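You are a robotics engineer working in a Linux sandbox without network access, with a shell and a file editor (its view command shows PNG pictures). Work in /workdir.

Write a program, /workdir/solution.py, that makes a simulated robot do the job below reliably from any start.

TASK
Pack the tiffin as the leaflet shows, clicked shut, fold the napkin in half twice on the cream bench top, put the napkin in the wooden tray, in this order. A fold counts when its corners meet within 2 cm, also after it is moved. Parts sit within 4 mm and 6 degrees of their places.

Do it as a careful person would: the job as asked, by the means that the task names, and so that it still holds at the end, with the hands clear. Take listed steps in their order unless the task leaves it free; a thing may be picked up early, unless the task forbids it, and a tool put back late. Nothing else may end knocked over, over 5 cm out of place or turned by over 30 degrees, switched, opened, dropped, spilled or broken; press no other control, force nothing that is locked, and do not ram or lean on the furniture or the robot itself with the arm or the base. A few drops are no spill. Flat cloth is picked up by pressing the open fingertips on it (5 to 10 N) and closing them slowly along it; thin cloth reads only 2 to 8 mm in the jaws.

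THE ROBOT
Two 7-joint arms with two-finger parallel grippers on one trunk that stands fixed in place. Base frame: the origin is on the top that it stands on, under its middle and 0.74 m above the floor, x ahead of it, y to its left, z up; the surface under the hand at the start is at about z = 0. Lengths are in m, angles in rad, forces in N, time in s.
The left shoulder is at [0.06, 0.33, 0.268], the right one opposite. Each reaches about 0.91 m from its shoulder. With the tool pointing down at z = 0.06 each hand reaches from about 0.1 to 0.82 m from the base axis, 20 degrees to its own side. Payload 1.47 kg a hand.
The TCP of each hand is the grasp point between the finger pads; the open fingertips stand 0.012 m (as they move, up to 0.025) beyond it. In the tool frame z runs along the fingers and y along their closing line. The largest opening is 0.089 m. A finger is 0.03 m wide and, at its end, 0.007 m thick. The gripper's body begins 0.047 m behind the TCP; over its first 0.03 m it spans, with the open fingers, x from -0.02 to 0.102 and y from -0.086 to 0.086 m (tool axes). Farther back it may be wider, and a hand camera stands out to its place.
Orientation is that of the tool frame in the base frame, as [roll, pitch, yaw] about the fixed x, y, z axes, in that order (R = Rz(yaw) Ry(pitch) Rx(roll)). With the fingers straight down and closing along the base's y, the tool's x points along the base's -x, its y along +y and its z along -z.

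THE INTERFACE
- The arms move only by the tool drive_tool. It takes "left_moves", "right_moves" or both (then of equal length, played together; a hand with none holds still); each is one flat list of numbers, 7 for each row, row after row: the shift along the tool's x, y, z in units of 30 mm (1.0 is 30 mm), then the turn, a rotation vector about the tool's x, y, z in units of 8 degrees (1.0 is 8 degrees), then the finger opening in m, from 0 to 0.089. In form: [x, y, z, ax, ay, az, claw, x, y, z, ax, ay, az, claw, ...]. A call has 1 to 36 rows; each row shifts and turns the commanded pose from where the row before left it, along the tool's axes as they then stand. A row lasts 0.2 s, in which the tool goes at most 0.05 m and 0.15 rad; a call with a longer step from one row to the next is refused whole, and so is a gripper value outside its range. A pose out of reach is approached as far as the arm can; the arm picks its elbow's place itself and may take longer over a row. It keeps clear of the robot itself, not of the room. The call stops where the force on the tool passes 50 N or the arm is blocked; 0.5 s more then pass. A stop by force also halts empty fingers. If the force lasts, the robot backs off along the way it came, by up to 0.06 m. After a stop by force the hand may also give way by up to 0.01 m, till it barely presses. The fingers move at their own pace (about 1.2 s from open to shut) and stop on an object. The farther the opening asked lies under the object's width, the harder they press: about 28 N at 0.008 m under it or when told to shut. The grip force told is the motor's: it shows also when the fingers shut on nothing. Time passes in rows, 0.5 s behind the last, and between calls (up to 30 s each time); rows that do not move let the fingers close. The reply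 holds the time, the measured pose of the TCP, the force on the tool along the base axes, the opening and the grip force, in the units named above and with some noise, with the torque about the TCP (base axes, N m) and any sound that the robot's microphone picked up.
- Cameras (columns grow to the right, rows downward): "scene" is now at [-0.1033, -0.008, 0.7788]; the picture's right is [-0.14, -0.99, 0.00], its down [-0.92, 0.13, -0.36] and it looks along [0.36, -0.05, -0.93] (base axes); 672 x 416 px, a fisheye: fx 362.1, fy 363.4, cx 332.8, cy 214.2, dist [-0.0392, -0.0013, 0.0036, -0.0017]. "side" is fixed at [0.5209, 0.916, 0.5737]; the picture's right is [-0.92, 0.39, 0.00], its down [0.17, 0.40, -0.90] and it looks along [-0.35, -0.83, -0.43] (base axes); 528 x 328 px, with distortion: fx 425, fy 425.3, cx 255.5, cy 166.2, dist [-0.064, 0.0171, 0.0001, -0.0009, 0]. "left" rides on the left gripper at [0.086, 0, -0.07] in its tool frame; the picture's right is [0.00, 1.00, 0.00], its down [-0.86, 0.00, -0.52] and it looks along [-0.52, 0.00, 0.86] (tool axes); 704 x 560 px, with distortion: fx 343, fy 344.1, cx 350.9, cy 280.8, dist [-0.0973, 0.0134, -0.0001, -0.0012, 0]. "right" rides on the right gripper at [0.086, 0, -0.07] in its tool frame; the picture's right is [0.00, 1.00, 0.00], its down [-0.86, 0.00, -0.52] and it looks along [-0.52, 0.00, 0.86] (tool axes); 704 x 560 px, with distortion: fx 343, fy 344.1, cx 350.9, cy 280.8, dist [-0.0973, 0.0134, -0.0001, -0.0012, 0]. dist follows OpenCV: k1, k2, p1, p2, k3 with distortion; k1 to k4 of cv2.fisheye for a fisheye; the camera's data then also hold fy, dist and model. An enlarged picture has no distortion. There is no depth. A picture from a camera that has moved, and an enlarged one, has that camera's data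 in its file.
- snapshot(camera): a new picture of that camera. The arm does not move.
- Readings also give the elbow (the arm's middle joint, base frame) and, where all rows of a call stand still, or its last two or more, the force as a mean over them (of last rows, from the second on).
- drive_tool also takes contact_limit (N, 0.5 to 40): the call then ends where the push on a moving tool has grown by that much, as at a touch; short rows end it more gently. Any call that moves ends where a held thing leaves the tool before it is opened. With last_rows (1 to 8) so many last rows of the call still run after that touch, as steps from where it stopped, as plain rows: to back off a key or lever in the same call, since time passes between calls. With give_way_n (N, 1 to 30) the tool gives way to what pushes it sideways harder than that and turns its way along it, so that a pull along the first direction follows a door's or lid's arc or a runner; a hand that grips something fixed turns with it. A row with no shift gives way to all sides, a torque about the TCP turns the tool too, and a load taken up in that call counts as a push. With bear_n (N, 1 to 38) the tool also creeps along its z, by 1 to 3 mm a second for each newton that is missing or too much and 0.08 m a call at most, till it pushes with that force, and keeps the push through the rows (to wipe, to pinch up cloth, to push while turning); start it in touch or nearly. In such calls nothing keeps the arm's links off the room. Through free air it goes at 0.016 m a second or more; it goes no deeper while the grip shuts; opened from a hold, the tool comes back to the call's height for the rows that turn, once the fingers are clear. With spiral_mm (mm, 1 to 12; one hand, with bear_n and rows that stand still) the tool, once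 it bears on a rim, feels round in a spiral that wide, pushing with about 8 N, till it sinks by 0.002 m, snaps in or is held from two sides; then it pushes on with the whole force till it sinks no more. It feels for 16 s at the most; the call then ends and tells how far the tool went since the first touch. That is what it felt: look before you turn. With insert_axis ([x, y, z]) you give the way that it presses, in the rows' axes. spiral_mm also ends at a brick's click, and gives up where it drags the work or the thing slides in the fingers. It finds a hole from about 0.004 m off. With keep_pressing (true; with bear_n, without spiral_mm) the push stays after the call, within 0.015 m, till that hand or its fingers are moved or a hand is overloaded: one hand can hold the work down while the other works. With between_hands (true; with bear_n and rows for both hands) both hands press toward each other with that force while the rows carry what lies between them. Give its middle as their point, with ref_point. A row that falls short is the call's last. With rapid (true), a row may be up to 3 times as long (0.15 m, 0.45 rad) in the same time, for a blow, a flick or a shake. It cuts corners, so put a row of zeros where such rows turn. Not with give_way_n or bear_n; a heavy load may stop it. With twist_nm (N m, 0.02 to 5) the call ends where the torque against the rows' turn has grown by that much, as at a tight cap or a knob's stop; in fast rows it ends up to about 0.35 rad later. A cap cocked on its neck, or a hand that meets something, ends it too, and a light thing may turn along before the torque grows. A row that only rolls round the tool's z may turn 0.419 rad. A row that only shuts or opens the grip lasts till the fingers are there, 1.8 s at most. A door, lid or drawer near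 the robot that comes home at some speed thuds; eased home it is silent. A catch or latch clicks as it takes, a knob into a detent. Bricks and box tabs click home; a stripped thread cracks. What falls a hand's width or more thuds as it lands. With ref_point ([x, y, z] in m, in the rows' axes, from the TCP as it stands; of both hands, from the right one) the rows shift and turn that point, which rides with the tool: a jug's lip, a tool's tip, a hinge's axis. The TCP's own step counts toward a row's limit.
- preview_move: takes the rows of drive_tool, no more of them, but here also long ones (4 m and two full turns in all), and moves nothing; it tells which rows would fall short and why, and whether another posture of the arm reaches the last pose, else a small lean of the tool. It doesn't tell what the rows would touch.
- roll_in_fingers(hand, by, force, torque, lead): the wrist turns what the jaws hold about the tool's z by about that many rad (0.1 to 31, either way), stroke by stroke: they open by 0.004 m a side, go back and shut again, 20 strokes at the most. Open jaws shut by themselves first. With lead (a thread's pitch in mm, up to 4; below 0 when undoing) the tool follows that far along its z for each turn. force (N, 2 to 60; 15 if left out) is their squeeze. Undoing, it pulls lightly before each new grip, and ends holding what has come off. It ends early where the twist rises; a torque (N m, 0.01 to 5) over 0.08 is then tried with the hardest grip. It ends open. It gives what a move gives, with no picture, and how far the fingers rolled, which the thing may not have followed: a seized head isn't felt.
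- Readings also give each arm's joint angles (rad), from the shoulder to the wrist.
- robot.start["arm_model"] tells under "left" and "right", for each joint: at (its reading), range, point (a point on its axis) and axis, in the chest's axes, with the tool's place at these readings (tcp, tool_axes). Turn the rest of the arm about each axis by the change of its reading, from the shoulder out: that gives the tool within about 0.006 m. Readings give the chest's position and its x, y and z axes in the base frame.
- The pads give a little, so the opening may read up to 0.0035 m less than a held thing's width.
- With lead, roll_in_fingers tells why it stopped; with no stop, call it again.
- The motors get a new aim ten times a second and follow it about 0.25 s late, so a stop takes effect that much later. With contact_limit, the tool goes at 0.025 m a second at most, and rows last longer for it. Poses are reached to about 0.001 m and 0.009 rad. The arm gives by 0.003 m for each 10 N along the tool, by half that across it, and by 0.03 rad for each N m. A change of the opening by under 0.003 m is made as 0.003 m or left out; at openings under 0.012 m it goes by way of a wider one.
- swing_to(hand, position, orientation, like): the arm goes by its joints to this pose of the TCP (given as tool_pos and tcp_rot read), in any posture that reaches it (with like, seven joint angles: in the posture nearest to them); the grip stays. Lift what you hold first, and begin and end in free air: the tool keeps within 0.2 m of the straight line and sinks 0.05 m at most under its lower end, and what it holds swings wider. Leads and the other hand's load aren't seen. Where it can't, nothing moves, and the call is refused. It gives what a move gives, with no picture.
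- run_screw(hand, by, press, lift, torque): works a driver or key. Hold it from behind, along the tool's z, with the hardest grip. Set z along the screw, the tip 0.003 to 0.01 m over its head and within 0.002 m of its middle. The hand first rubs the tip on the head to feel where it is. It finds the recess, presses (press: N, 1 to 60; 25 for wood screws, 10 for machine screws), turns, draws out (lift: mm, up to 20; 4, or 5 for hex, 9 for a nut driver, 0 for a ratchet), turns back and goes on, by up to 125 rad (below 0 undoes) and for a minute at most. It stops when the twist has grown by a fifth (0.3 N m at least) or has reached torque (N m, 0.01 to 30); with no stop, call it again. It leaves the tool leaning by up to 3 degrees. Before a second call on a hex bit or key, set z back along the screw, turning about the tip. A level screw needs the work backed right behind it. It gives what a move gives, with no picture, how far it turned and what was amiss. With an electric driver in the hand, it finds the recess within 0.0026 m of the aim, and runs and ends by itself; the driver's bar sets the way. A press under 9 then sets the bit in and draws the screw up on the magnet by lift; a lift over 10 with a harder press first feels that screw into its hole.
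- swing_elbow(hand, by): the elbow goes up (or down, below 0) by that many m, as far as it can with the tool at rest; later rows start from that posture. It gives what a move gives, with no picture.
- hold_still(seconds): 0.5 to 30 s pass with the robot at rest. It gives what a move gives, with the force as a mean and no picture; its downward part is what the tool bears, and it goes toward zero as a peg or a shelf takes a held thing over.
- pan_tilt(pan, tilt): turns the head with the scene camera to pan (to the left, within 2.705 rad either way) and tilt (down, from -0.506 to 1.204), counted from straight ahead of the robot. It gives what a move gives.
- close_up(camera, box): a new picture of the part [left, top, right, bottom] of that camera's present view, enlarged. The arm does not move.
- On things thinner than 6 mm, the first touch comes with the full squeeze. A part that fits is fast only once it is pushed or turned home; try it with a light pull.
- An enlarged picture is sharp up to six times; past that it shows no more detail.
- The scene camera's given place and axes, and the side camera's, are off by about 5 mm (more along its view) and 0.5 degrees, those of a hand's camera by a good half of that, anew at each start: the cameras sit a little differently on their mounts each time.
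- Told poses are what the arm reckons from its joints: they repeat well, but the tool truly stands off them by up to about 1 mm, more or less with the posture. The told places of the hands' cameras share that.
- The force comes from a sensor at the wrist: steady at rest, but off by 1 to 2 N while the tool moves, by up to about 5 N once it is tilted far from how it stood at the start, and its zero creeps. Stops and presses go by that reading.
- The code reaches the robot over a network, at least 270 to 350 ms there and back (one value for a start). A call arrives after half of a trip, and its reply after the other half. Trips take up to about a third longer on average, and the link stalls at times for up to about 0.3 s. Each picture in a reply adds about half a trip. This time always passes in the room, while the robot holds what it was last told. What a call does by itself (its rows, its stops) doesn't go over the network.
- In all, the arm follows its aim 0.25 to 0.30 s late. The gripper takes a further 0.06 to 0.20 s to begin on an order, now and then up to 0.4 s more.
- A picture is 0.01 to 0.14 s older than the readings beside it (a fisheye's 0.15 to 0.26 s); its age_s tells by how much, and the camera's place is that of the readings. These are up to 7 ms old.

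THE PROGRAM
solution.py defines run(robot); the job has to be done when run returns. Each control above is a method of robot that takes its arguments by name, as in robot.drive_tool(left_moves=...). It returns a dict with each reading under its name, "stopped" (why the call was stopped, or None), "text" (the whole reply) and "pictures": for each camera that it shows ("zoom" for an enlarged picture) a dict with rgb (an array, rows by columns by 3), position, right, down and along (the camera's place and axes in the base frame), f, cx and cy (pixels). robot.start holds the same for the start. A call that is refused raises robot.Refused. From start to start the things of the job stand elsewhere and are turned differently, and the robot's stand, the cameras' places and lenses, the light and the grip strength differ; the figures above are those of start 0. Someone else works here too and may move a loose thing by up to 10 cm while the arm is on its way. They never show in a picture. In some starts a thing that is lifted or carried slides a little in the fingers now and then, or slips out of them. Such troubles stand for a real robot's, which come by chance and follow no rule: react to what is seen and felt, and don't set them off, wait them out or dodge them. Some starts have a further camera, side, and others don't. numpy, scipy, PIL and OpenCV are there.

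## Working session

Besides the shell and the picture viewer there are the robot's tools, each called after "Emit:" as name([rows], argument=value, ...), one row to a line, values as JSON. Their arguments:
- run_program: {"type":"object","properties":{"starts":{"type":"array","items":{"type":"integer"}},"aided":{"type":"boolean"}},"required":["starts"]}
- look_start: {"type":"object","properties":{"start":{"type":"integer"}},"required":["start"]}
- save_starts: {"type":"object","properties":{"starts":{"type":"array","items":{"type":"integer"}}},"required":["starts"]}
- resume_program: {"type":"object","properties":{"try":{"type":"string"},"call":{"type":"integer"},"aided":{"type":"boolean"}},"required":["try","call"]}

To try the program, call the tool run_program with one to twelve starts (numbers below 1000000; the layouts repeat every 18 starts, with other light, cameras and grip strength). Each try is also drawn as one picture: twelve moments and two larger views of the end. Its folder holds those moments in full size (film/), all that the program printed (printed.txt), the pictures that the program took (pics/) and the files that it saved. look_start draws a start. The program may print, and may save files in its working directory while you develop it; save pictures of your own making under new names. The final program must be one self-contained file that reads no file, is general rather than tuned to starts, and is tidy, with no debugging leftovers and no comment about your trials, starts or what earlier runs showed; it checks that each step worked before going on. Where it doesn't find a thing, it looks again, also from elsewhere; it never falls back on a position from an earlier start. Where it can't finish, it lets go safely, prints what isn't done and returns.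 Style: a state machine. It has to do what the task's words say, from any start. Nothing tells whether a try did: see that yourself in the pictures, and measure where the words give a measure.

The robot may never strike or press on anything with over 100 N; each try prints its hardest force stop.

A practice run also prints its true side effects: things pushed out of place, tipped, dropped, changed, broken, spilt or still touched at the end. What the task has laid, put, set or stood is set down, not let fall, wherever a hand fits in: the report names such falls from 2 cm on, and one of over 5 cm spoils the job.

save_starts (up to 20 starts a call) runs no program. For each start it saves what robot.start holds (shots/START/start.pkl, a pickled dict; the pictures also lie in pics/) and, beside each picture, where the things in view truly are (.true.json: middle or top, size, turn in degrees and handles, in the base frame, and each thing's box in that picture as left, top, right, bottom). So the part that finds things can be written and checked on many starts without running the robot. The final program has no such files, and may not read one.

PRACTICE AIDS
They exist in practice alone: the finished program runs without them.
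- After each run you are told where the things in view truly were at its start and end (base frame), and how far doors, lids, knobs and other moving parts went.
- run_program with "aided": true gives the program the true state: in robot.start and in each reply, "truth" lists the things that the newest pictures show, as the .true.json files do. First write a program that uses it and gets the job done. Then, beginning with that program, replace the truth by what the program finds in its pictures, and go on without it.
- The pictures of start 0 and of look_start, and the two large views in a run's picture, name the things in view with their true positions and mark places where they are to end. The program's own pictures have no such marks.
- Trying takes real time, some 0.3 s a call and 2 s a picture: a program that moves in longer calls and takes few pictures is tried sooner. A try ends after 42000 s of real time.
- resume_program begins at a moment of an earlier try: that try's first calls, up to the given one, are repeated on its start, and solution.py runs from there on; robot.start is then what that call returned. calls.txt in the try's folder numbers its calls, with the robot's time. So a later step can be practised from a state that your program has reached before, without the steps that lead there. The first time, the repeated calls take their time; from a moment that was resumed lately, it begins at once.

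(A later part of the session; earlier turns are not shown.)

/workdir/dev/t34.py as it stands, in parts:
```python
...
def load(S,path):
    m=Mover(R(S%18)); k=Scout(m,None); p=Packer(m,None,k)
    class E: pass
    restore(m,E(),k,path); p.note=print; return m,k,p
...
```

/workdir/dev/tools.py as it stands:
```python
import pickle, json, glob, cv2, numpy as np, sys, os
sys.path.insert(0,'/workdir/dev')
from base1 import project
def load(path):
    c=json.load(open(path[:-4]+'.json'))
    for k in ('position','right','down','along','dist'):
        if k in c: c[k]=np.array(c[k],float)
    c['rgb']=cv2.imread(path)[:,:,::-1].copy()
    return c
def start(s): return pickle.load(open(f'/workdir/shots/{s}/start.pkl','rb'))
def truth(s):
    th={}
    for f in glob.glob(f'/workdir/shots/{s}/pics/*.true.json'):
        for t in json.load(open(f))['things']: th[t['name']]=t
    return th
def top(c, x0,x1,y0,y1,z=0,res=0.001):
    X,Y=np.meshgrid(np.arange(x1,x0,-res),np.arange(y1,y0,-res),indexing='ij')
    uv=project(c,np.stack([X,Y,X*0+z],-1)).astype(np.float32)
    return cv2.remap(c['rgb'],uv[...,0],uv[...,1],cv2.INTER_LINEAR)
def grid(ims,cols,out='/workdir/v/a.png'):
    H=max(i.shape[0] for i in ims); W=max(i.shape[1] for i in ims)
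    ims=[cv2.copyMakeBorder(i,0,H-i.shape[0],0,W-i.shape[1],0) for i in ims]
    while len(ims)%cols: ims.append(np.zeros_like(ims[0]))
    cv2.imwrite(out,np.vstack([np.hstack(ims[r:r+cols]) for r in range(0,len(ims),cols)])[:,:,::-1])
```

```bash
cd /workdir && cat src/45_gingham.py src/35_eyes.py
```

```text
# ------------------------------------------------------- seeing the napkin

SIDE = 0.30
PERIOD, STRIPE = 0.0311, 0.0105
FIRST_STRIPE = {'red': 0.0, 'white': 0.0202}
HEMS = list(product(FIRST_STRIPE, repeat=2))
MIDWAY = (0.115, 0.001), (0.001, 0.115)    # squares halfway along the edges that run off a hem's two corners


def disc(size):
    return cv2.getStructuringElement(cv2.MORPH_ELLIPSE, (size, size))


def stripes_in(image, white):
    """1 on narrow bands that are redder than what lies around them, else 0, whatever the shade."""
    red, green, blue = np.moveaxis(np.log(cv2.GaussianBlur(image, (0, 0), 0.7) / white + 0.08), -1, 0)
    redness = np.maximum(red - green - np.maximum(green - blue, 0), -0.05).astype(np.float32)
    ground = cv2.morphologyEx(cv2.GaussianBlur(redness, (0, 0), 1.5), cv2.MORPH_OPEN, disc(19))
    return np.clip((redness - cv2.blur(np.minimum(ground, 0.06), (9, 9)) - 0.045) / 0.06, 0, 1)


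def on_stripe(distance, hem):
    return abs((distance - FIRST_STRIPE[hem] + PERIOD / 2) % PERIOD - PERIOD / 2) < STRIPE / 2


def corner_pattern(x, y, hems, size=0.062, margin=0.034, outside=0.25):
    """The napkin's corner, lying in the quarter of positive x and y: stripes 1, white and bench below 0."""
    near = (x < size) & (y < size) & (x > -margin) & (y > -margin)
    cloth = np.where(on_stripe(x, hems[0]) | on_stripe(y, hems[1]), 1.0, -1.0)
    return near * np.where((x > 0) & (y > 0), cloth, -outside)


@dataclass
class Corner:
    """A corner of the napkin: its hems run along the pose's x and y; hems tells the colour of each."""
    pose: np.ndarray
    hems: tuple
    score: float

    def precedes(self, other):
        """Whether the other one can be the next corner along this one's y."""
        return self.hems[0] == other.hems[1] and self.hems[1] != other.hems[0]


class Gingham:
    """The napkin's stripes as seen from above."""

    def __init__(self, view, centre, reach, height=0.002):
        self.grid = level_grid(centre - reach, centre + reach, height, 0.0015)
        image, seen = view.flattened(self.grid)
        self.values, self.seen = (stripes_in(image, view.white) * seen).astype(np.float32), seen.astype(np.float32)

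    def at(self, points, image=None):
        image = self.values if image is None else image
        return sample(image, (points[..., :2] - self.grid[0, 0, :2]) / 0.0015)

    def mask(self):
        stripes = cv2.morphologyEx((self.values > 0.5).astype(np.uint8), cv2.MORPH_OPEN, np.ones((2, 2)))
        filled = cv2.morphologyEx(stripes, cv2.MORPH_CLOSE, disc(21))
        _, labels, stats, _ = cv2.connectedComponentsWithStats(filled)
        return labels == 1 + stats[1:, cv2.CC_STAT_AREA].argmax() if len(stats) > 1 else filled > 0

    def cloth(self):
        """The points that the napkin covers."""
        return self.grid[self.mask()]

    def rim(self, depth):
        """Points all round the napkin, so far inside its outline."""
        inner = cv2.distanceTransform(self.mask().astype(np.uint8), cv2.DIST_L2, 5) * 0.0015 > depth
        pixels = np.vstack(cv2.findContours(inner.astype(np.uint8), cv2.RETR_EXTERNAL, cv2.CHAIN_APPROX_NONE)[0])
        return self.grid[pixels[::6, 0, 1], pixels[::6, 0, 0]] * [1, 1, 0]

    def box(self, frame):
        """The smallest rectangle around the napkin, turned about like this frame: its pose and its size."""
        cloth = self.cloth()
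        if len(cloth) < 3000:
            raise Setback('the napkin is not to be seen')
        frames = frame @ turn(Z, np.arange(-30, 30.1, 0.5) * DEG)
        ends = np.quantile(apply(inverse(frames), cloth[::3])[..., :2], (0.002, 0.998), axis=1)
        best = (ends[1] - ends[0]).prod(1).argmin()
        middle = apply(frames[best], vector(*ends[:, best].mean(0)))
        return upright((*middle[:2], cloth[0, 2]), yaw_of(frames[best])), ends[1, best] - ends[0, best]

    def slide(self, frame, own, weights, reach, swing):
        """The pose near this one at which the weighted points gather the most, and that sum."""
        shifts = level_grid((-reach, -reach), (reach * 1.01, reach * 1.01), 0, reach / 3).reshape(-1, 1, 3)
        frames = frame @ turn(Z, np.linspace(-swing, swing, 7))
        scores = self.at(apply(frames, own)[:, None] + shifts) @ weights
        turned, shifted = np.unravel_index(scores.argmax(), scores.shape)
        return shift(shifts[shifted, 0]) @ frames[turned], scores.max()

    def settle(self, frame, hems):
        """The corner that fits best near this pose. Its score is 1 for a flat corner on a bare top."""
        own = level_grid((-0.034, -0.034), (0.062, 0.062), 0, 0.0013).reshape(-1, 3)
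        weights, seen = corner_pattern(own[:, 0], own[:, 1], hems), self.at(apply(frame, own), self.seen) > 0.5
        parts = [seen & part for part in (weights == 1, weights == -1, (own[:, :2] < -0.003).any(1))]
        weights = sum(factor * part / max(part.sum(), 600) for factor, part in zip((1, -1, -2), parts))
        frame, score = self.slide(frame, own, weights, 0.003, 4 * DEG)
        return Corner(frame, hems, score)

    def face(self, frame, hems, origin=(0.001, 0.001), reach=0.014):
        """The top layer's corner near this pose, by a square of its stripes alone; scored by the least flat patch."""
        own = level_grid(origin, np.add(origin, 0.055), 0, 0.0013).reshape(-1, 3)
        signs = corner_pattern(own[:, 0], own[:, 1], hems, size=1)
        own = own - own.mean(0)
        frame = frame @ shift(np.add(origin, 0.0275))
        for reach, swing in ((reach, 12 * DEG), (0.004, 3 * DEG), (0.0015, 1 * DEG)):
            frame = self.slide(frame, own, signs - signs.mean(), reach, swing)[0]
        values, patches = self.at(apply(frame, own)), (own[:, :2] > 0) @ [1, 2]
        score = min(values[(patches == i) & (signs > 0)].mean() - values[(patches == i) & (signs < 0)].mean()
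                    for i in range(4))
        return Corner(frame @ shift(-np.add(origin, 0.0275)), hems, score)

    def overhang(self, corner):
        """How far the lower layers stand out beyond the two hems of this corner."""
        x, y, _ = local(corner.pose, self.cloth())
        return np.array([-np.sort(np.r_[one[abs(other - 0.025) < 0.04], [0.05] * 8])[7] for one, other in ((x, y), (y, x))])

    def corners(self):
        """The corners that lie flat and free, the clearest first."""
        found = [self.settle(frame, hems) for hems in HEMS
                 for _, frame in find_pattern(self.values, self.grid, partial(corner_pattern, hems=hems), 0.088,
                                              np.arange(0, 360, 6) * DEG, count=5)]
        kept = []
        for corner in sorted(found, key=lambda corner: -corner.score):
            if corner.score > 0.65 and all(apart(corner.pose, other.pose) > 0.05 for other in kept):
                kept.append(corner)
        return kept

def bench_colour(view):
    """The colour of the brighter, nearly colourless half of the picture."""
    colours = view.rgb[::4, ::4].reshape(-1, 3).astype(float)
    colours = colours[colours.min(1) > 0.6 * colours.max(1)]
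    return np.median(colours[colours.sum(1) >= np.median(colours.sum(1))], axis=0)


class Eyes:
    """Takes pictures, and knows how each camera sits on its mount and tints what it sees."""

    def __init__(self, mover):
        self.mover = mover
        self.mounts = {name: np.zeros(6) for name in ('left', 'right', 'scene')}
        self.whites = {}
        self.plain = {name: self.view(name, mover.robot.start['pictures'][name]) for name in ('left', 'right')}

    def carrier(self, camera):
        return {'left': self.mover.left.pose, 'right': self.mover.right.pose, 'scene': np.eye(4)}[camera]

    def view(self, camera, picture):
        arms = self.mover.left, self.mover.right
        cover = [MAST[:3]] + [arm.body()[:-len(arm.load) or None] for arm in arms]
        load = np.vstack([moved_balls(arm.pose, arm.load) for arm in arms])
        view = View(picture, self.carrier(camera), self.mounts[camera], np.vstack(cover), load)
        view.white = self.whites.setdefault(camera, bench_colour(view))
        return view

    def look(self, camera):
        self.plain[camera] = self.view(camera, self.mover.call('snapshot', camera=camera)['pictures'][camera])
        return self.plain[camera]

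    def close_up(self, camera, point, radius):
        """An enlarged picture of the ball around this point."""
        plain = self.plain[camera]
        point = apply(plain.carrier @ inverse(self.carrier(camera)), point)
        size = np.array(plain.rgb.shape[1::-1])
        half = np.clip(radius * plain.scale(point), 45, size.min() / 2 - 1)
        middle = np.clip(plain.project(point), half, size - half)
        box = [int(value) for value in (*(middle - half), *(middle + half))]
        return self.view(camera, self.mover.call('close_up', camera=camera, box=box)['pictures']['zoom'])

    def aim(self, arm, point, distance=0.3, lean=10 * DEG, yaw=None):
        """Brings the hand's camera over the point, and the other arm out of the way."""
        self.mover.rest(self.mover.other(arm))
        yaw = yaw_of(arm.pose) if yaw is None else yaw
        farther, aside = choices((0, 0.06, 0.12), np.arange(-180, 180, 20) * DEG)
        goals = viewing(point, yaw + aside, distance + farther, lean)
        gaps, postures = self.mover.plan(arm, [goals], arm.opening)
        ranked = np.argsort(0.01 * abs(aside) + 0.2 * farther - np.minimum(gaps, 0.02))
        for best in ranked[gaps[ranked] > 0][:12:3]:
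            with suppress(Setback):
                return self.mover.travel(arm, goals[best], postures[best])
        raise Setback('the camera cannot get there')

    def look_at(self, arm, point, radius, *manner, **more):
        self.aim(arm, point, *manner, **more)
        return self.close_up(arm.name, point, radius)
```

```bash
cd /workdir && ls -t v | head -8; ls runs/103_start1 runs/103_start1/pics | head -80; python3 -c "
import json
t=json.load(open('shots/1/pics/000_scene.true.json'))
t=t if isinstance(t,list) else t.get('things',t)
print([x for x in t if x['name']=='napkin'])"; cat runs/103_start1/log.txt | cut -c1-220 | tail -40
```

```text
a.png
c.png
b.png
scenes2.png
scenes1.png
scenes0.png
runs/103_start1:
calls.txt
film
film.png
log.txt
pics
printed.txt
solution.py
st_113.pkl
st_130.pkl
st_62.pkl
st_92.pkl

runs/103_start1/pics:
000_left.json
000_left.png
000_right.json
000_right.png
000_scene.json
000_scene.png
000_side.json
000_side.png
008_scene.json
008_scene.png
009_left.json
009_left.png
010_right.json
010_right.png
013_zoom.json
013_zoom.png
016_zoom.json
016_zoom.png
020_zoom.json
020_zoom.png
024_zoom.json
024_zoom.png
027_zoom.json
027_zoom.png
029_zoom.json
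029_zoom.png
033_zoom.json
033_zoom.png
036_zoom.json
036_zoom.png
038_zoom.json
038_zoom.png
053_zoom.json
053_zoom.png
082_zoom.json
082_zoom.png
097_zoom.json
097_zoom.png
098_scene.json
098_scene.png
099_zoom.json
099_zoom.png
100_scene.json
100_scene.png
122_zoom.json
122_zoom.png
123_scene.json
123_scene.png
130_zoom.json
130_zoom.png
131_zoom.json
131_zoom.png
138_scene.json
138_scene.png
146_zoom.json
146_zoom.png
147_scene.json
147_scene.png
149_zoom.json
149_zoom.png
165_zoom.json
165_zoom.png
166_scene.json
166_scene.png
173_scene.json
173_scene.png
[{'name': 'napkin', 'centre': [0.356, -0.18, 0.014], 'corners': [[0.315, -0.033, 0.001], [0.316, -0.288, 0.006], [0.505, -0.216, 0.003], [0.415, -0.05, 0.004]], 'top_z': 0.049, 'own_corners': [[0.338, -0.231, 0.001], [0.256, -0.178, 0.03], [0.315, -0.033, 0.001], [0.505, -0.216, 0.003]], 'lies_open': 0.41, 'box': [364, 114, 465, 196]}]
13 carrier 0.34
34 carrier 0.55
40 carrier 0.53
64 mount [-1, 0] [1, -1, -5, -1, -3, -4] [0.75, 0.81, 0.72]
85 mount [1, 1] [0, 2, 1, 1, 1, 4] [0.8, 0.79, 0.78]
115 site [275, 47] -90 (1, -1)
176 w [0.0021, 0.0021]
192 hang True 0.1293
212 pair 296 2 [0.84 0.88 0.85 0.86]
212 STATE first_fold call 62
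212 site [260, -28] -90 (-1, -1)
REFUSED swing_to was refused: it found no way there; nothing moved [285, 65, 420] [ 0.73 -0.68  0.06  2.19  0.12  1.3   0.29] from [420, 440, 560] [-0.4  -0.52 -0.02  1.74  0.2   1.44 -0.4 ]
REFUSED swing_to was refused: it found no way there; nothing moved [285, 65, 420] [ 0.73 -0.68  0.06  2.19  0.12  1.3   0.29] from [410, 226, 491] [ 0.17 -0.6   0.02  1.97  0.15  1.37 -0.05]
REFUSED swing_to was refused: it found no way there; nothing moved [285, 65, 420] [ 0.73 -0.68  0.06  2.19  0.12  1.3   0.29] from [359, 134, 456] [ 0.44 -0.65  0.05  2.08  0.14  1.33  0.12]
245 sight 0.87 [-2, 0]
245 sight 0.88 [2, 1]
263 w [0.0021, 0.0021]
270 hang True 0.1323
REFUSED swing_to was refused: it found no way there; nothing moved [284, 63, 418] [ 0.55 -0.7   0.19  2.2   0.2   1.3   0.21] from [130, 32, 324] [ 0.97 -0.63  0.27  2.3   0.16  1.44  1.16]
REFUSED swing_to was refused: it found no way there; nothing moved [284, 63, 418] [ 0.55 -0.7   0.19  2.2   0.2   1.3   0.21] from [207, 35, 369] [ 0.77 -0.67  0.22  2.25  0.18  1.37  0.69]
REFUSED swing_to was refused: it found no way there; nothing moved [284, 63, 418] [ 0.55 -0.7   0.19  2.2   0.2   1.3   0.21] from [246, 45, 393] [ 0.65 -0.68  0.21  2.22  0.2   1.34  0.44]
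293 strip [151, 305] 300 across [2, 3] along [5, 2] [0.87 0.84] true [[1,150,3],[-1,-151,1],[5,-159,1],[7,147,1]]
293 STATE second_fold call 92
293 site -1 [290, -88] 180 [0.3  0.15] 16 20
328 sight 0.84 [-2, -1]
328 sight 0.77 [0, -4]
357 w [0.0032, 0.0037]
360 hung
368 laid [0.0032, 0.0037]
380 quarter [159, 153] beyond [10, 2] top [149, 151] 0.87 true [[-68,75,1],[-74,77,4],[-88,67,1],[-78,64,1]] 22
380 STATE stow call 113
384 refit tray [0, 1, 0] 0.96
384 slide left [-8, -134, 1] -85
423 quarter [158, 156] beyond [12, 3] top [146, 153] 0.88 true [[-67,76,1],[-73,78,4],[-87,67,1],[-77,65,1]] 22
423 STATE stow call 130
423 stow right 1 0.15 0.0
438 w [0.0037]
438 mid
444 end
451 quarter [176, 154] beyond [11, 2] top [164, 152] 0.87 true [[-93,74,6],[-91,76,9],[-102,66,8],[-99,64,6]] 15
```

View /workdir/v/a.png

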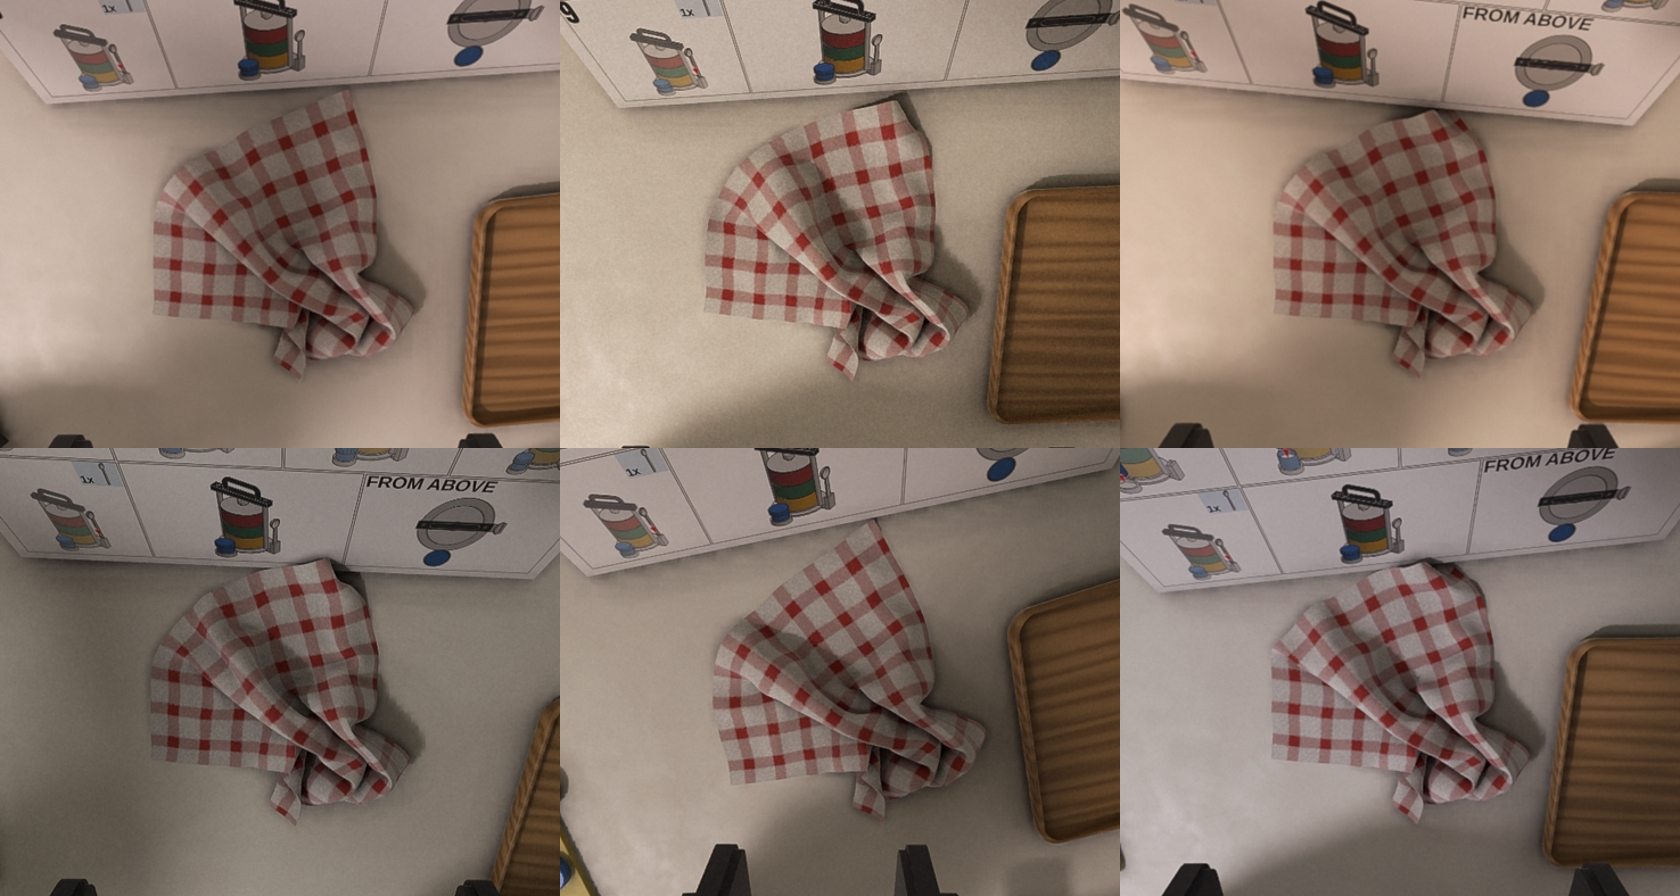

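```bash
cd /workdir && cat dev/t50.py; cat src/40_find.py; sed -n 1,140p src/20_see.py; for d in runs/103_start*; do echo $d $(grep -m1 -n "site" $d/log.txt) $(grep -n "close_up" $d/calls.txt | cut -d: -f1 | tr '\n' ' '); done; head -5 runs/103_start1/calls.txt | cut -c1-200
```

```text
import sys; sys.path.insert(0,'dev')
from lib import *
from tools import load
import glob
np.set_printoptions(precision=3,suppress=True)
mm=lambda x:np.round(np.array(x)*1000,1)
own=pose([0.086,0,-0.07],np.array([[0,1,0],[-0.857,0,-0.515],[-0.515,0,0.857]]).T)
def view(path):
    c=load(path); cam=pose(c['position'],np.array([c[k] for k in ('right','down','along')]).T); tool=cam@inverse(own)
    return View(c,tool,np.zeros(6),np.zeros((0,4)),np.zeros((0,4)))
shape=lambda eye:carrier_shape(eye,0.0,True)
for run,(x,y,yaw) in (('097_start17',(0.309,0.302,-102)),('097_start5',(0.241,0.217,-104))):
    true=upright((x,y,0),yaw*DEG)@shift([-0.011,0.022,0]); paths=sorted(glob.glob(f'runs/{run}/pics/*zoom.png'))[-5:]
    for p in paths:
        v=view(p); out=[]
        for d in (0,3,6,-3,-6):
            s,m=best_fit([v],[Sighting(shape,true@turn(Z,d*DEG),STANDING)],0.016); e=inverse(true)@s.pose; out.append(f'{m:.2f} {mm(place_of(e)[:2])} {yaw_of(e)/DEG:.1f}')
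        print(run[-7:],p[-12:-9],' | '.join(out))


# ---------------------------------------------------------- finding things

BENCH = vector(0.02, -0.75), vector(0.7, 0.75)
ROUND = np.arange(-180, 180, 15) * DEG


def best_fit(views, guesses, reach, merit=lambda sighting: 0.0, step=0.0012, keep=4):
    """Slides each guess to where it fits, refines the likeliest, and gives the best with its merit."""
    merits = np.array([guess.scan(views, reach, step) + merit(guess) for guess in guesses])
    likely = [guesses[i] for i in np.argsort(-merits)[:keep]]
    for guess in likely:
        fit(views, [guess], 2.5 * step)
    return max(((guess, guess.score(views) + merit(guess)) for guess in likely), key=lambda found: found[1],
               default=(None, 0.0))


def colour_map(view, name, low, high, height, pitch):
    """A grid, and on it 1 where the picture has this colour, 0 where not and 0.4 where it shows nothing."""
    grid = level_grid(low, high, height, pitch)
    image, seen = view.flattened(grid)
    return np.where(seen, has_colour(image, view.white, name), 0.4), grid


def colour_share(views, frame, patches):
    """The share of a thing's patches, given in its own frame for each eye, that shows the right colour."""
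    shares = []
    for view in views:
        for points, colour in patches(apply(inverse(frame), view.eye)):
            points = apply(frame, points)
            hits = has_colour(view.colours(points), view.white, colour)[view.sees(points)]
            shares += [min(1.0, 1.4 * hits.mean())] if len(hits) else []
    return np.mean(shares or 0.0)


def distinct(points):
    return [point for i, point in enumerate(points) if all(norm(point - other) > 0.008 for other in points[:i])]


def find_slab(views, shape, colour, half, height):
    """The board or the tray: a rectangle of one colour."""
    def pattern(x, y):
        beyond = np.maximum(abs(x) - half[0], abs(y) - half[1])
        return np.where(beyond < 0, 1.0, -1.0) * (abs(beyond) < 0.03)

    face = [(level_grid(-np.array(half), half, height, 0.01).reshape(-1, 3), colour)]
    guesses = [Sighting(shape, raised(frame, -height)) for view in views
               for _, frame in find_pattern(*colour_map(view, colour, *BENCH, height, 0.005), pattern, 0.26,
                                            np.arange(-90, 90, 4) * DEG)]
    return best_fit(views, guesses, 0.012, lambda guess: colour_share(views, guess.pose, lambda eye: face) - 1, 0.003)


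def find_leaflet(views):
    guesses = []
    for view, yaw in product(views, np.arange(-24, 25, 4) * DEG):
        guesses.append(Sighting(leaflet_shape, upright((0.5, 0), yaw)))
        shifts = level_grid((-0.14, -0.4), (0.14, 0.4), 0, 0.006).reshape(-1, 3)
        guesses[-1].pose = shift(shifts[guesses[-1].scores([view], shifts, 0.003).argmax()]) @ guesses[-1].pose
    return best_fit(views, guesses, 0.009, step=0.003)


def find_carrier(views, room, shape, stack, low, high):
    rings = (stack, [TIN_RADIUS]) if stack else (0.006, [0.058, 0.045, 0.0405])
    middles = distinct([middle for view in views for middle in find_circles(view, low, high, *rings, 25)
                        if room.free_top(middle, ['carrier', 'board'][:1 + bool(stack)]) > 0.02])
    guesses = [Sighting(shape, upright(room.on_ground(middle), yaw), STANDING)
               for middle, yaw in product(middles[:12], np.arange(0, 360, 10) * DEG)]
    rough, merit = best_fit(views, guesses, 0.006, step=0.002)
    return best_fit(views, rough.fan(8), 0.006) if rough else (rough, merit)

# ------------------------------------------------------------------ seeing

class View:
    """A picture, its camera, and the parts of the robot that may be in the way."""

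    def __init__(self, picture, carrier, mount, cover, load):
        self.picture, self.rgb = picture, np.asarray(picture['rgb'], np.uint8)
        axes = np.array([picture[key] for key in ('right', 'down', 'along')]).T
        self.carrier, self.told = carrier, inverse(carrier) @ pose(picture['position'], axes)
        self.remount(mount)
        self.cover, self.load = cover[norm(cover[:, :3] - self.eye) > cover[:, 3] + 0.012], load
        self.tones = cv2.GaussianBlur(np.log(self.rgb.astype(np.float32) + 20), (0, 0), 0.9)
        self.grain = 0.003 + 3 * np.median(norm(self.tones[1:, :] - self.tones[:-1, :]))
        self.edges = edge_field(self.tones, self.grain)

    def remount(self, mount):
        """Shifts and turns the camera on its carrier."""
        self.camera = self.carrier @ nudged(self.told, mount)
        self.eye = place_of(self.camera)

    def project(self, points):
        lens, local = self.picture, (points - self.eye) @ self.camera[:3, :3]
        x, y, depth = local[..., 0], local[..., 1], np.maximum(local[..., 2], 1e-3)
        if lens.get('model') == 'fisheye':
            away = np.hypot(x, y) + 1e-12
            angle = np.arctan2(away, depth)
            gain = angle * np.polyval([*lens['dist'][::-1], 1], angle ** 2) / away
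            x, y = x * gain, y * gain
        else:
            k1, k2, p1, p2, k3 = lens.get('dist', np.zeros(5))
            x, y = np.clip(x / depth, -9, 9), np.clip(y / depth, -9, 9)
            square = x * x + y * y
            gain = np.polyval([k3, k2, k1, 1], np.minimum(square, 3))
            x, y = (x * gain + 2 * p1 * x * y + p2 * (square + 2 * x * x),
                    y * gain + 2 * p2 * x * y + p1 * (square + 2 * y * y))
        return np.stack([lens['cx'] + lens['f'] * x, lens['cy'] + lens.get('fy', lens['f']) * y], -1)

    def scale(self, point):
        """Pixels for a metre at this point."""
        return self.picture['f'] / max((point - self.eye) @ self.camera[:3, 2], 0.03)

    def inside(self, pixels):
        return ((pixels > 3) & (pixels < np.array(self.rgb.shape[1::-1]) - 4)).all(-1)

    def sees(self, points, held=False):
        balls = self.cover if held else np.vstack([self.cover, self.load])
        rays, centres = points - self.eye, balls[:, :3] - self.eye
        lengths = norm(rays)[:, None]
        along = rays @ centres.T / lengths
        nearest = np.clip(along, 0, lengths)
        aside = norm(centres) ** 2 - 2 * nearest * along + nearest ** 2
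        return (aside > (balls[:, 3] + 0.002) ** 2).all(1) & self.inside(self.project(points))

    def colours(self, points):
        return sample(self.rgb, self.project(points)).astype(float)

    def flattened(self, grid):
        """The picture redrawn on a grid of points, and where it really shows them."""
        coarse = grid[::4, ::4]
        seen = self.sees(coarse.reshape(-1, 3)).reshape(coarse.shape[:2]).astype(np.uint8)
        seen = cv2.resize(cv2.erode(seen, None), grid.shape[1::-1], interpolation=cv2.INTER_NEAREST)
        return self.colours(grid).astype(np.float32), seen > 0


def nudged(frame, change):
    return shift(place_of(frame) + change[:3]) @ spin(change[3:]) @ turn_of(frame)


def sample(image, pixels):
    flat = np.asarray(pixels, np.float32).reshape(-1, 2)
    padded = np.resize(flat, (len(flat) // 1024 + 1, 1024, 2))
    values = cv2.remap(image, padded, None, cv2.INTER_LINEAR, borderMode=cv2.BORDER_REPLICATE)
    return values.reshape(-1, *image.shape[2:])[:len(flat)].reshape(*pixels.shape[:-1], *image.shape[2:])


def edge_field(tones, grain):
    """Cosine and sine of twice each pixel's edge direction, fading where the edge is within the grain."""
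    dx, dy = (cv2.Sobel(tones, cv2.CV_32F, *order) / 8 for order in ((1, 0), (0, 1)))
    xx, yy, xy = (dx * dx).sum(2), (dy * dy).sum(2), (dx * dy).sum(2)
    return np.dstack([xx - yy, 2 * xy]) / (xx + yy + np.float32(grain) ** 2)[..., None]


def level_grid(low, high, height, pitch):
    x, y = np.meshgrid(np.arange(low[0], high[0], pitch), np.arange(low[1], high[1], pitch))
    return np.dstack([x, y, np.full_like(x, height)])


def peaks(scores, count, spacing):
    """Row and column of the highest local maxima."""
    scores = scores.astype(np.float32)
    rows, columns = np.nonzero(scores == cv2.dilate(scores, np.ones((2 * spacing + 1,) * 2, np.uint8)))
    return [(rows[i], columns[i]) for i in np.argsort(-scores[rows, columns])[:count]]


def find_circles(view, low, high, height, radii, count):
    """Likely middles of level, concentric circles."""
    pitch = 0.00125
    grid = level_grid(low, high, height, pitch)
    image, seen = view.flattened(grid)
    field = edge_field(cv2.GaussianBlur(np.log(image + 20), (0, 0), 1.0), view.grain) * seen[..., None]
    reach = int(max(radii) / pitch) + 3
    y, x = np.mgrid[-reach:reach + 1, -reach:reach + 1] * pitch
    band = sum(np.exp(-0.5 * ((np.hypot(x, y) - radius) / pitch) ** 2) for radius in radii)
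    twice = 2 * np.arctan2(y, x)
    scores = sum(cv2.filter2D(field[..., i], -1, band * wave(twice) / band.sum(), borderType=cv2.BORDER_CONSTANT)
                 for i, wave in enumerate((np.cos, np.sin)))
    return [grid[peak] for peak in peaks(scores, count, 6)]


def find_pattern(values, grid, pattern, reach, yaws, count=1):
    """Poses on the grid at which the values look most like pattern(x, y), with their scores."""
    pitch = grid[0, 1, 0] - grid[0, 0, 0]
    y, x = np.mgrid[-int(reach / pitch):int(reach / pitch) + 1, -int(reach / pitch):int(reach / pitch) + 1] * pitch
    scores = []
    for yaw in yaws:
        kernel = pattern(x * np.cos(yaw) + y * np.sin(yaw), y * np.cos(yaw) - x * np.sin(yaw)).astype(np.float32)
        kernel /= np.where(kernel > 0, kernel[kernel > 0].sum(), 1e-9 - kernel[kernel < 0].sum())
        scores.append(cv2.filter2D(values.astype(np.float32), -1, kernel, borderType=cv2.BORDER_CONSTANT))
    best, which = np.max(scores, 0), np.argmax(scores, 0)
    return [(best[peak], upright(grid[peak], yaws[which[peak]])) for peak in peaks(best, count, 5)]


# Outlines are rows of a point, the line's direction there and a weight. A shape
# is a function that gives the outline as seen from an eye, in the thing's own frame.

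def lines(points, directions, weights=1.0):
    points = np.asarray(points, float)
    return np.c_[points, unit(np.broadcast_to(directions, points.shape)), np.broadcast_to(weights, len(points))]


def circle(radius, centre, weight=1.0):
    count = int(np.clip(radius / 0.0005, 10, 64))
    outward = towards(np.arange(count) * 2 * np.pi / count)
    return lines(centre + radius * outward, np.cross(Z, outward), weight)


def polygon(corners, count, weight=1.0):
    corners, shares = np.array(corners, float), (np.arange(count)[:, None] + 0.5) / count
    return np.vstack([lines(a + shares * (b - a), b - a, weight) for a, b in zip(corners, np.roll(corners, -1, 0))])
runs/103_start1 7:115 site [275, 47] -90 (1, -1) 10 12 15 18 20 22 25 27 29 40 62 72 74 91 98 99 112 115 129 143
runs/103_start10 12:159 site [275, 76] -90 (-1, -1) 10 12 15 19 26 28 31 34 36 38 41 43 45 56 76 86 88 105 112 113 126 129 143 157
runs/103_start11 12:151 site [290, 119] -90 (-1, -1) 10 12 15 19 26 28 31 34 36 38 41 43 45 56 77 86 88
runs/103_start15 7:126 site [305, 183] -100 (-1, -1) 12 14 17 20 22 24 29 31 33 46 64 71 73 88 98 99 114 118 131 149
runs/103_start17 12:152 site [290, 167] -100 (-1, -1) 10 12 17 21 28 30 32 34 36 38 42 44 46 58 80 85 87 104 111 112 125 132 148 170
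runs/103_start2 12:163 site [290, 198] -90 (-1, -1) 10 12 15 19 26 28 32 36 38 40 45 47 49 62 80 89 91 106 112 113 127 130 143
runs/103_start3 12:163 site [305, 82] -90 (1, 1) 10 12 15 19 26 28 32 36 38 40 45 47 49 62 81 87 89 105 114 115 128 132 145
runs/103_start4 12:155 site [275, 49] -90 (1, 1) 10 12 15 19 26 28 31 34 36 38 41 43 45 56 77 84 86 102 109 110 123 126 141 155
runs/103_start5 12:168 site [305, 179] -90 (-1, -1) 10 12 15 19 26 28 32 36 38 40 45 49 51 65 82 87 89 103 109 110 123 127 140
runs/103_start6 12:156 site [290, -33] -90 (1, 1) 9 11 15 17 22 29 31 34 37 39 41 44 46 48 59 81 87 89 106 113 114 128 131 145 159
runs/103_start7 12:173 site [275, 63] -90 (1, 1) 10 12 15 19 26 28 32 36 38 40 44 46 48 61 82
runs/103_start8 7:124 site [305, 81] -90 (1, 1) 10 12 15 18 20 22 27 29 31 44 64 66 86
1 1.6 s drive_tool
2 5.7 s swing_to
3 7.8 s drive_tool
4 11.4 s swing_to
5 12.8 s pan_tilt
```

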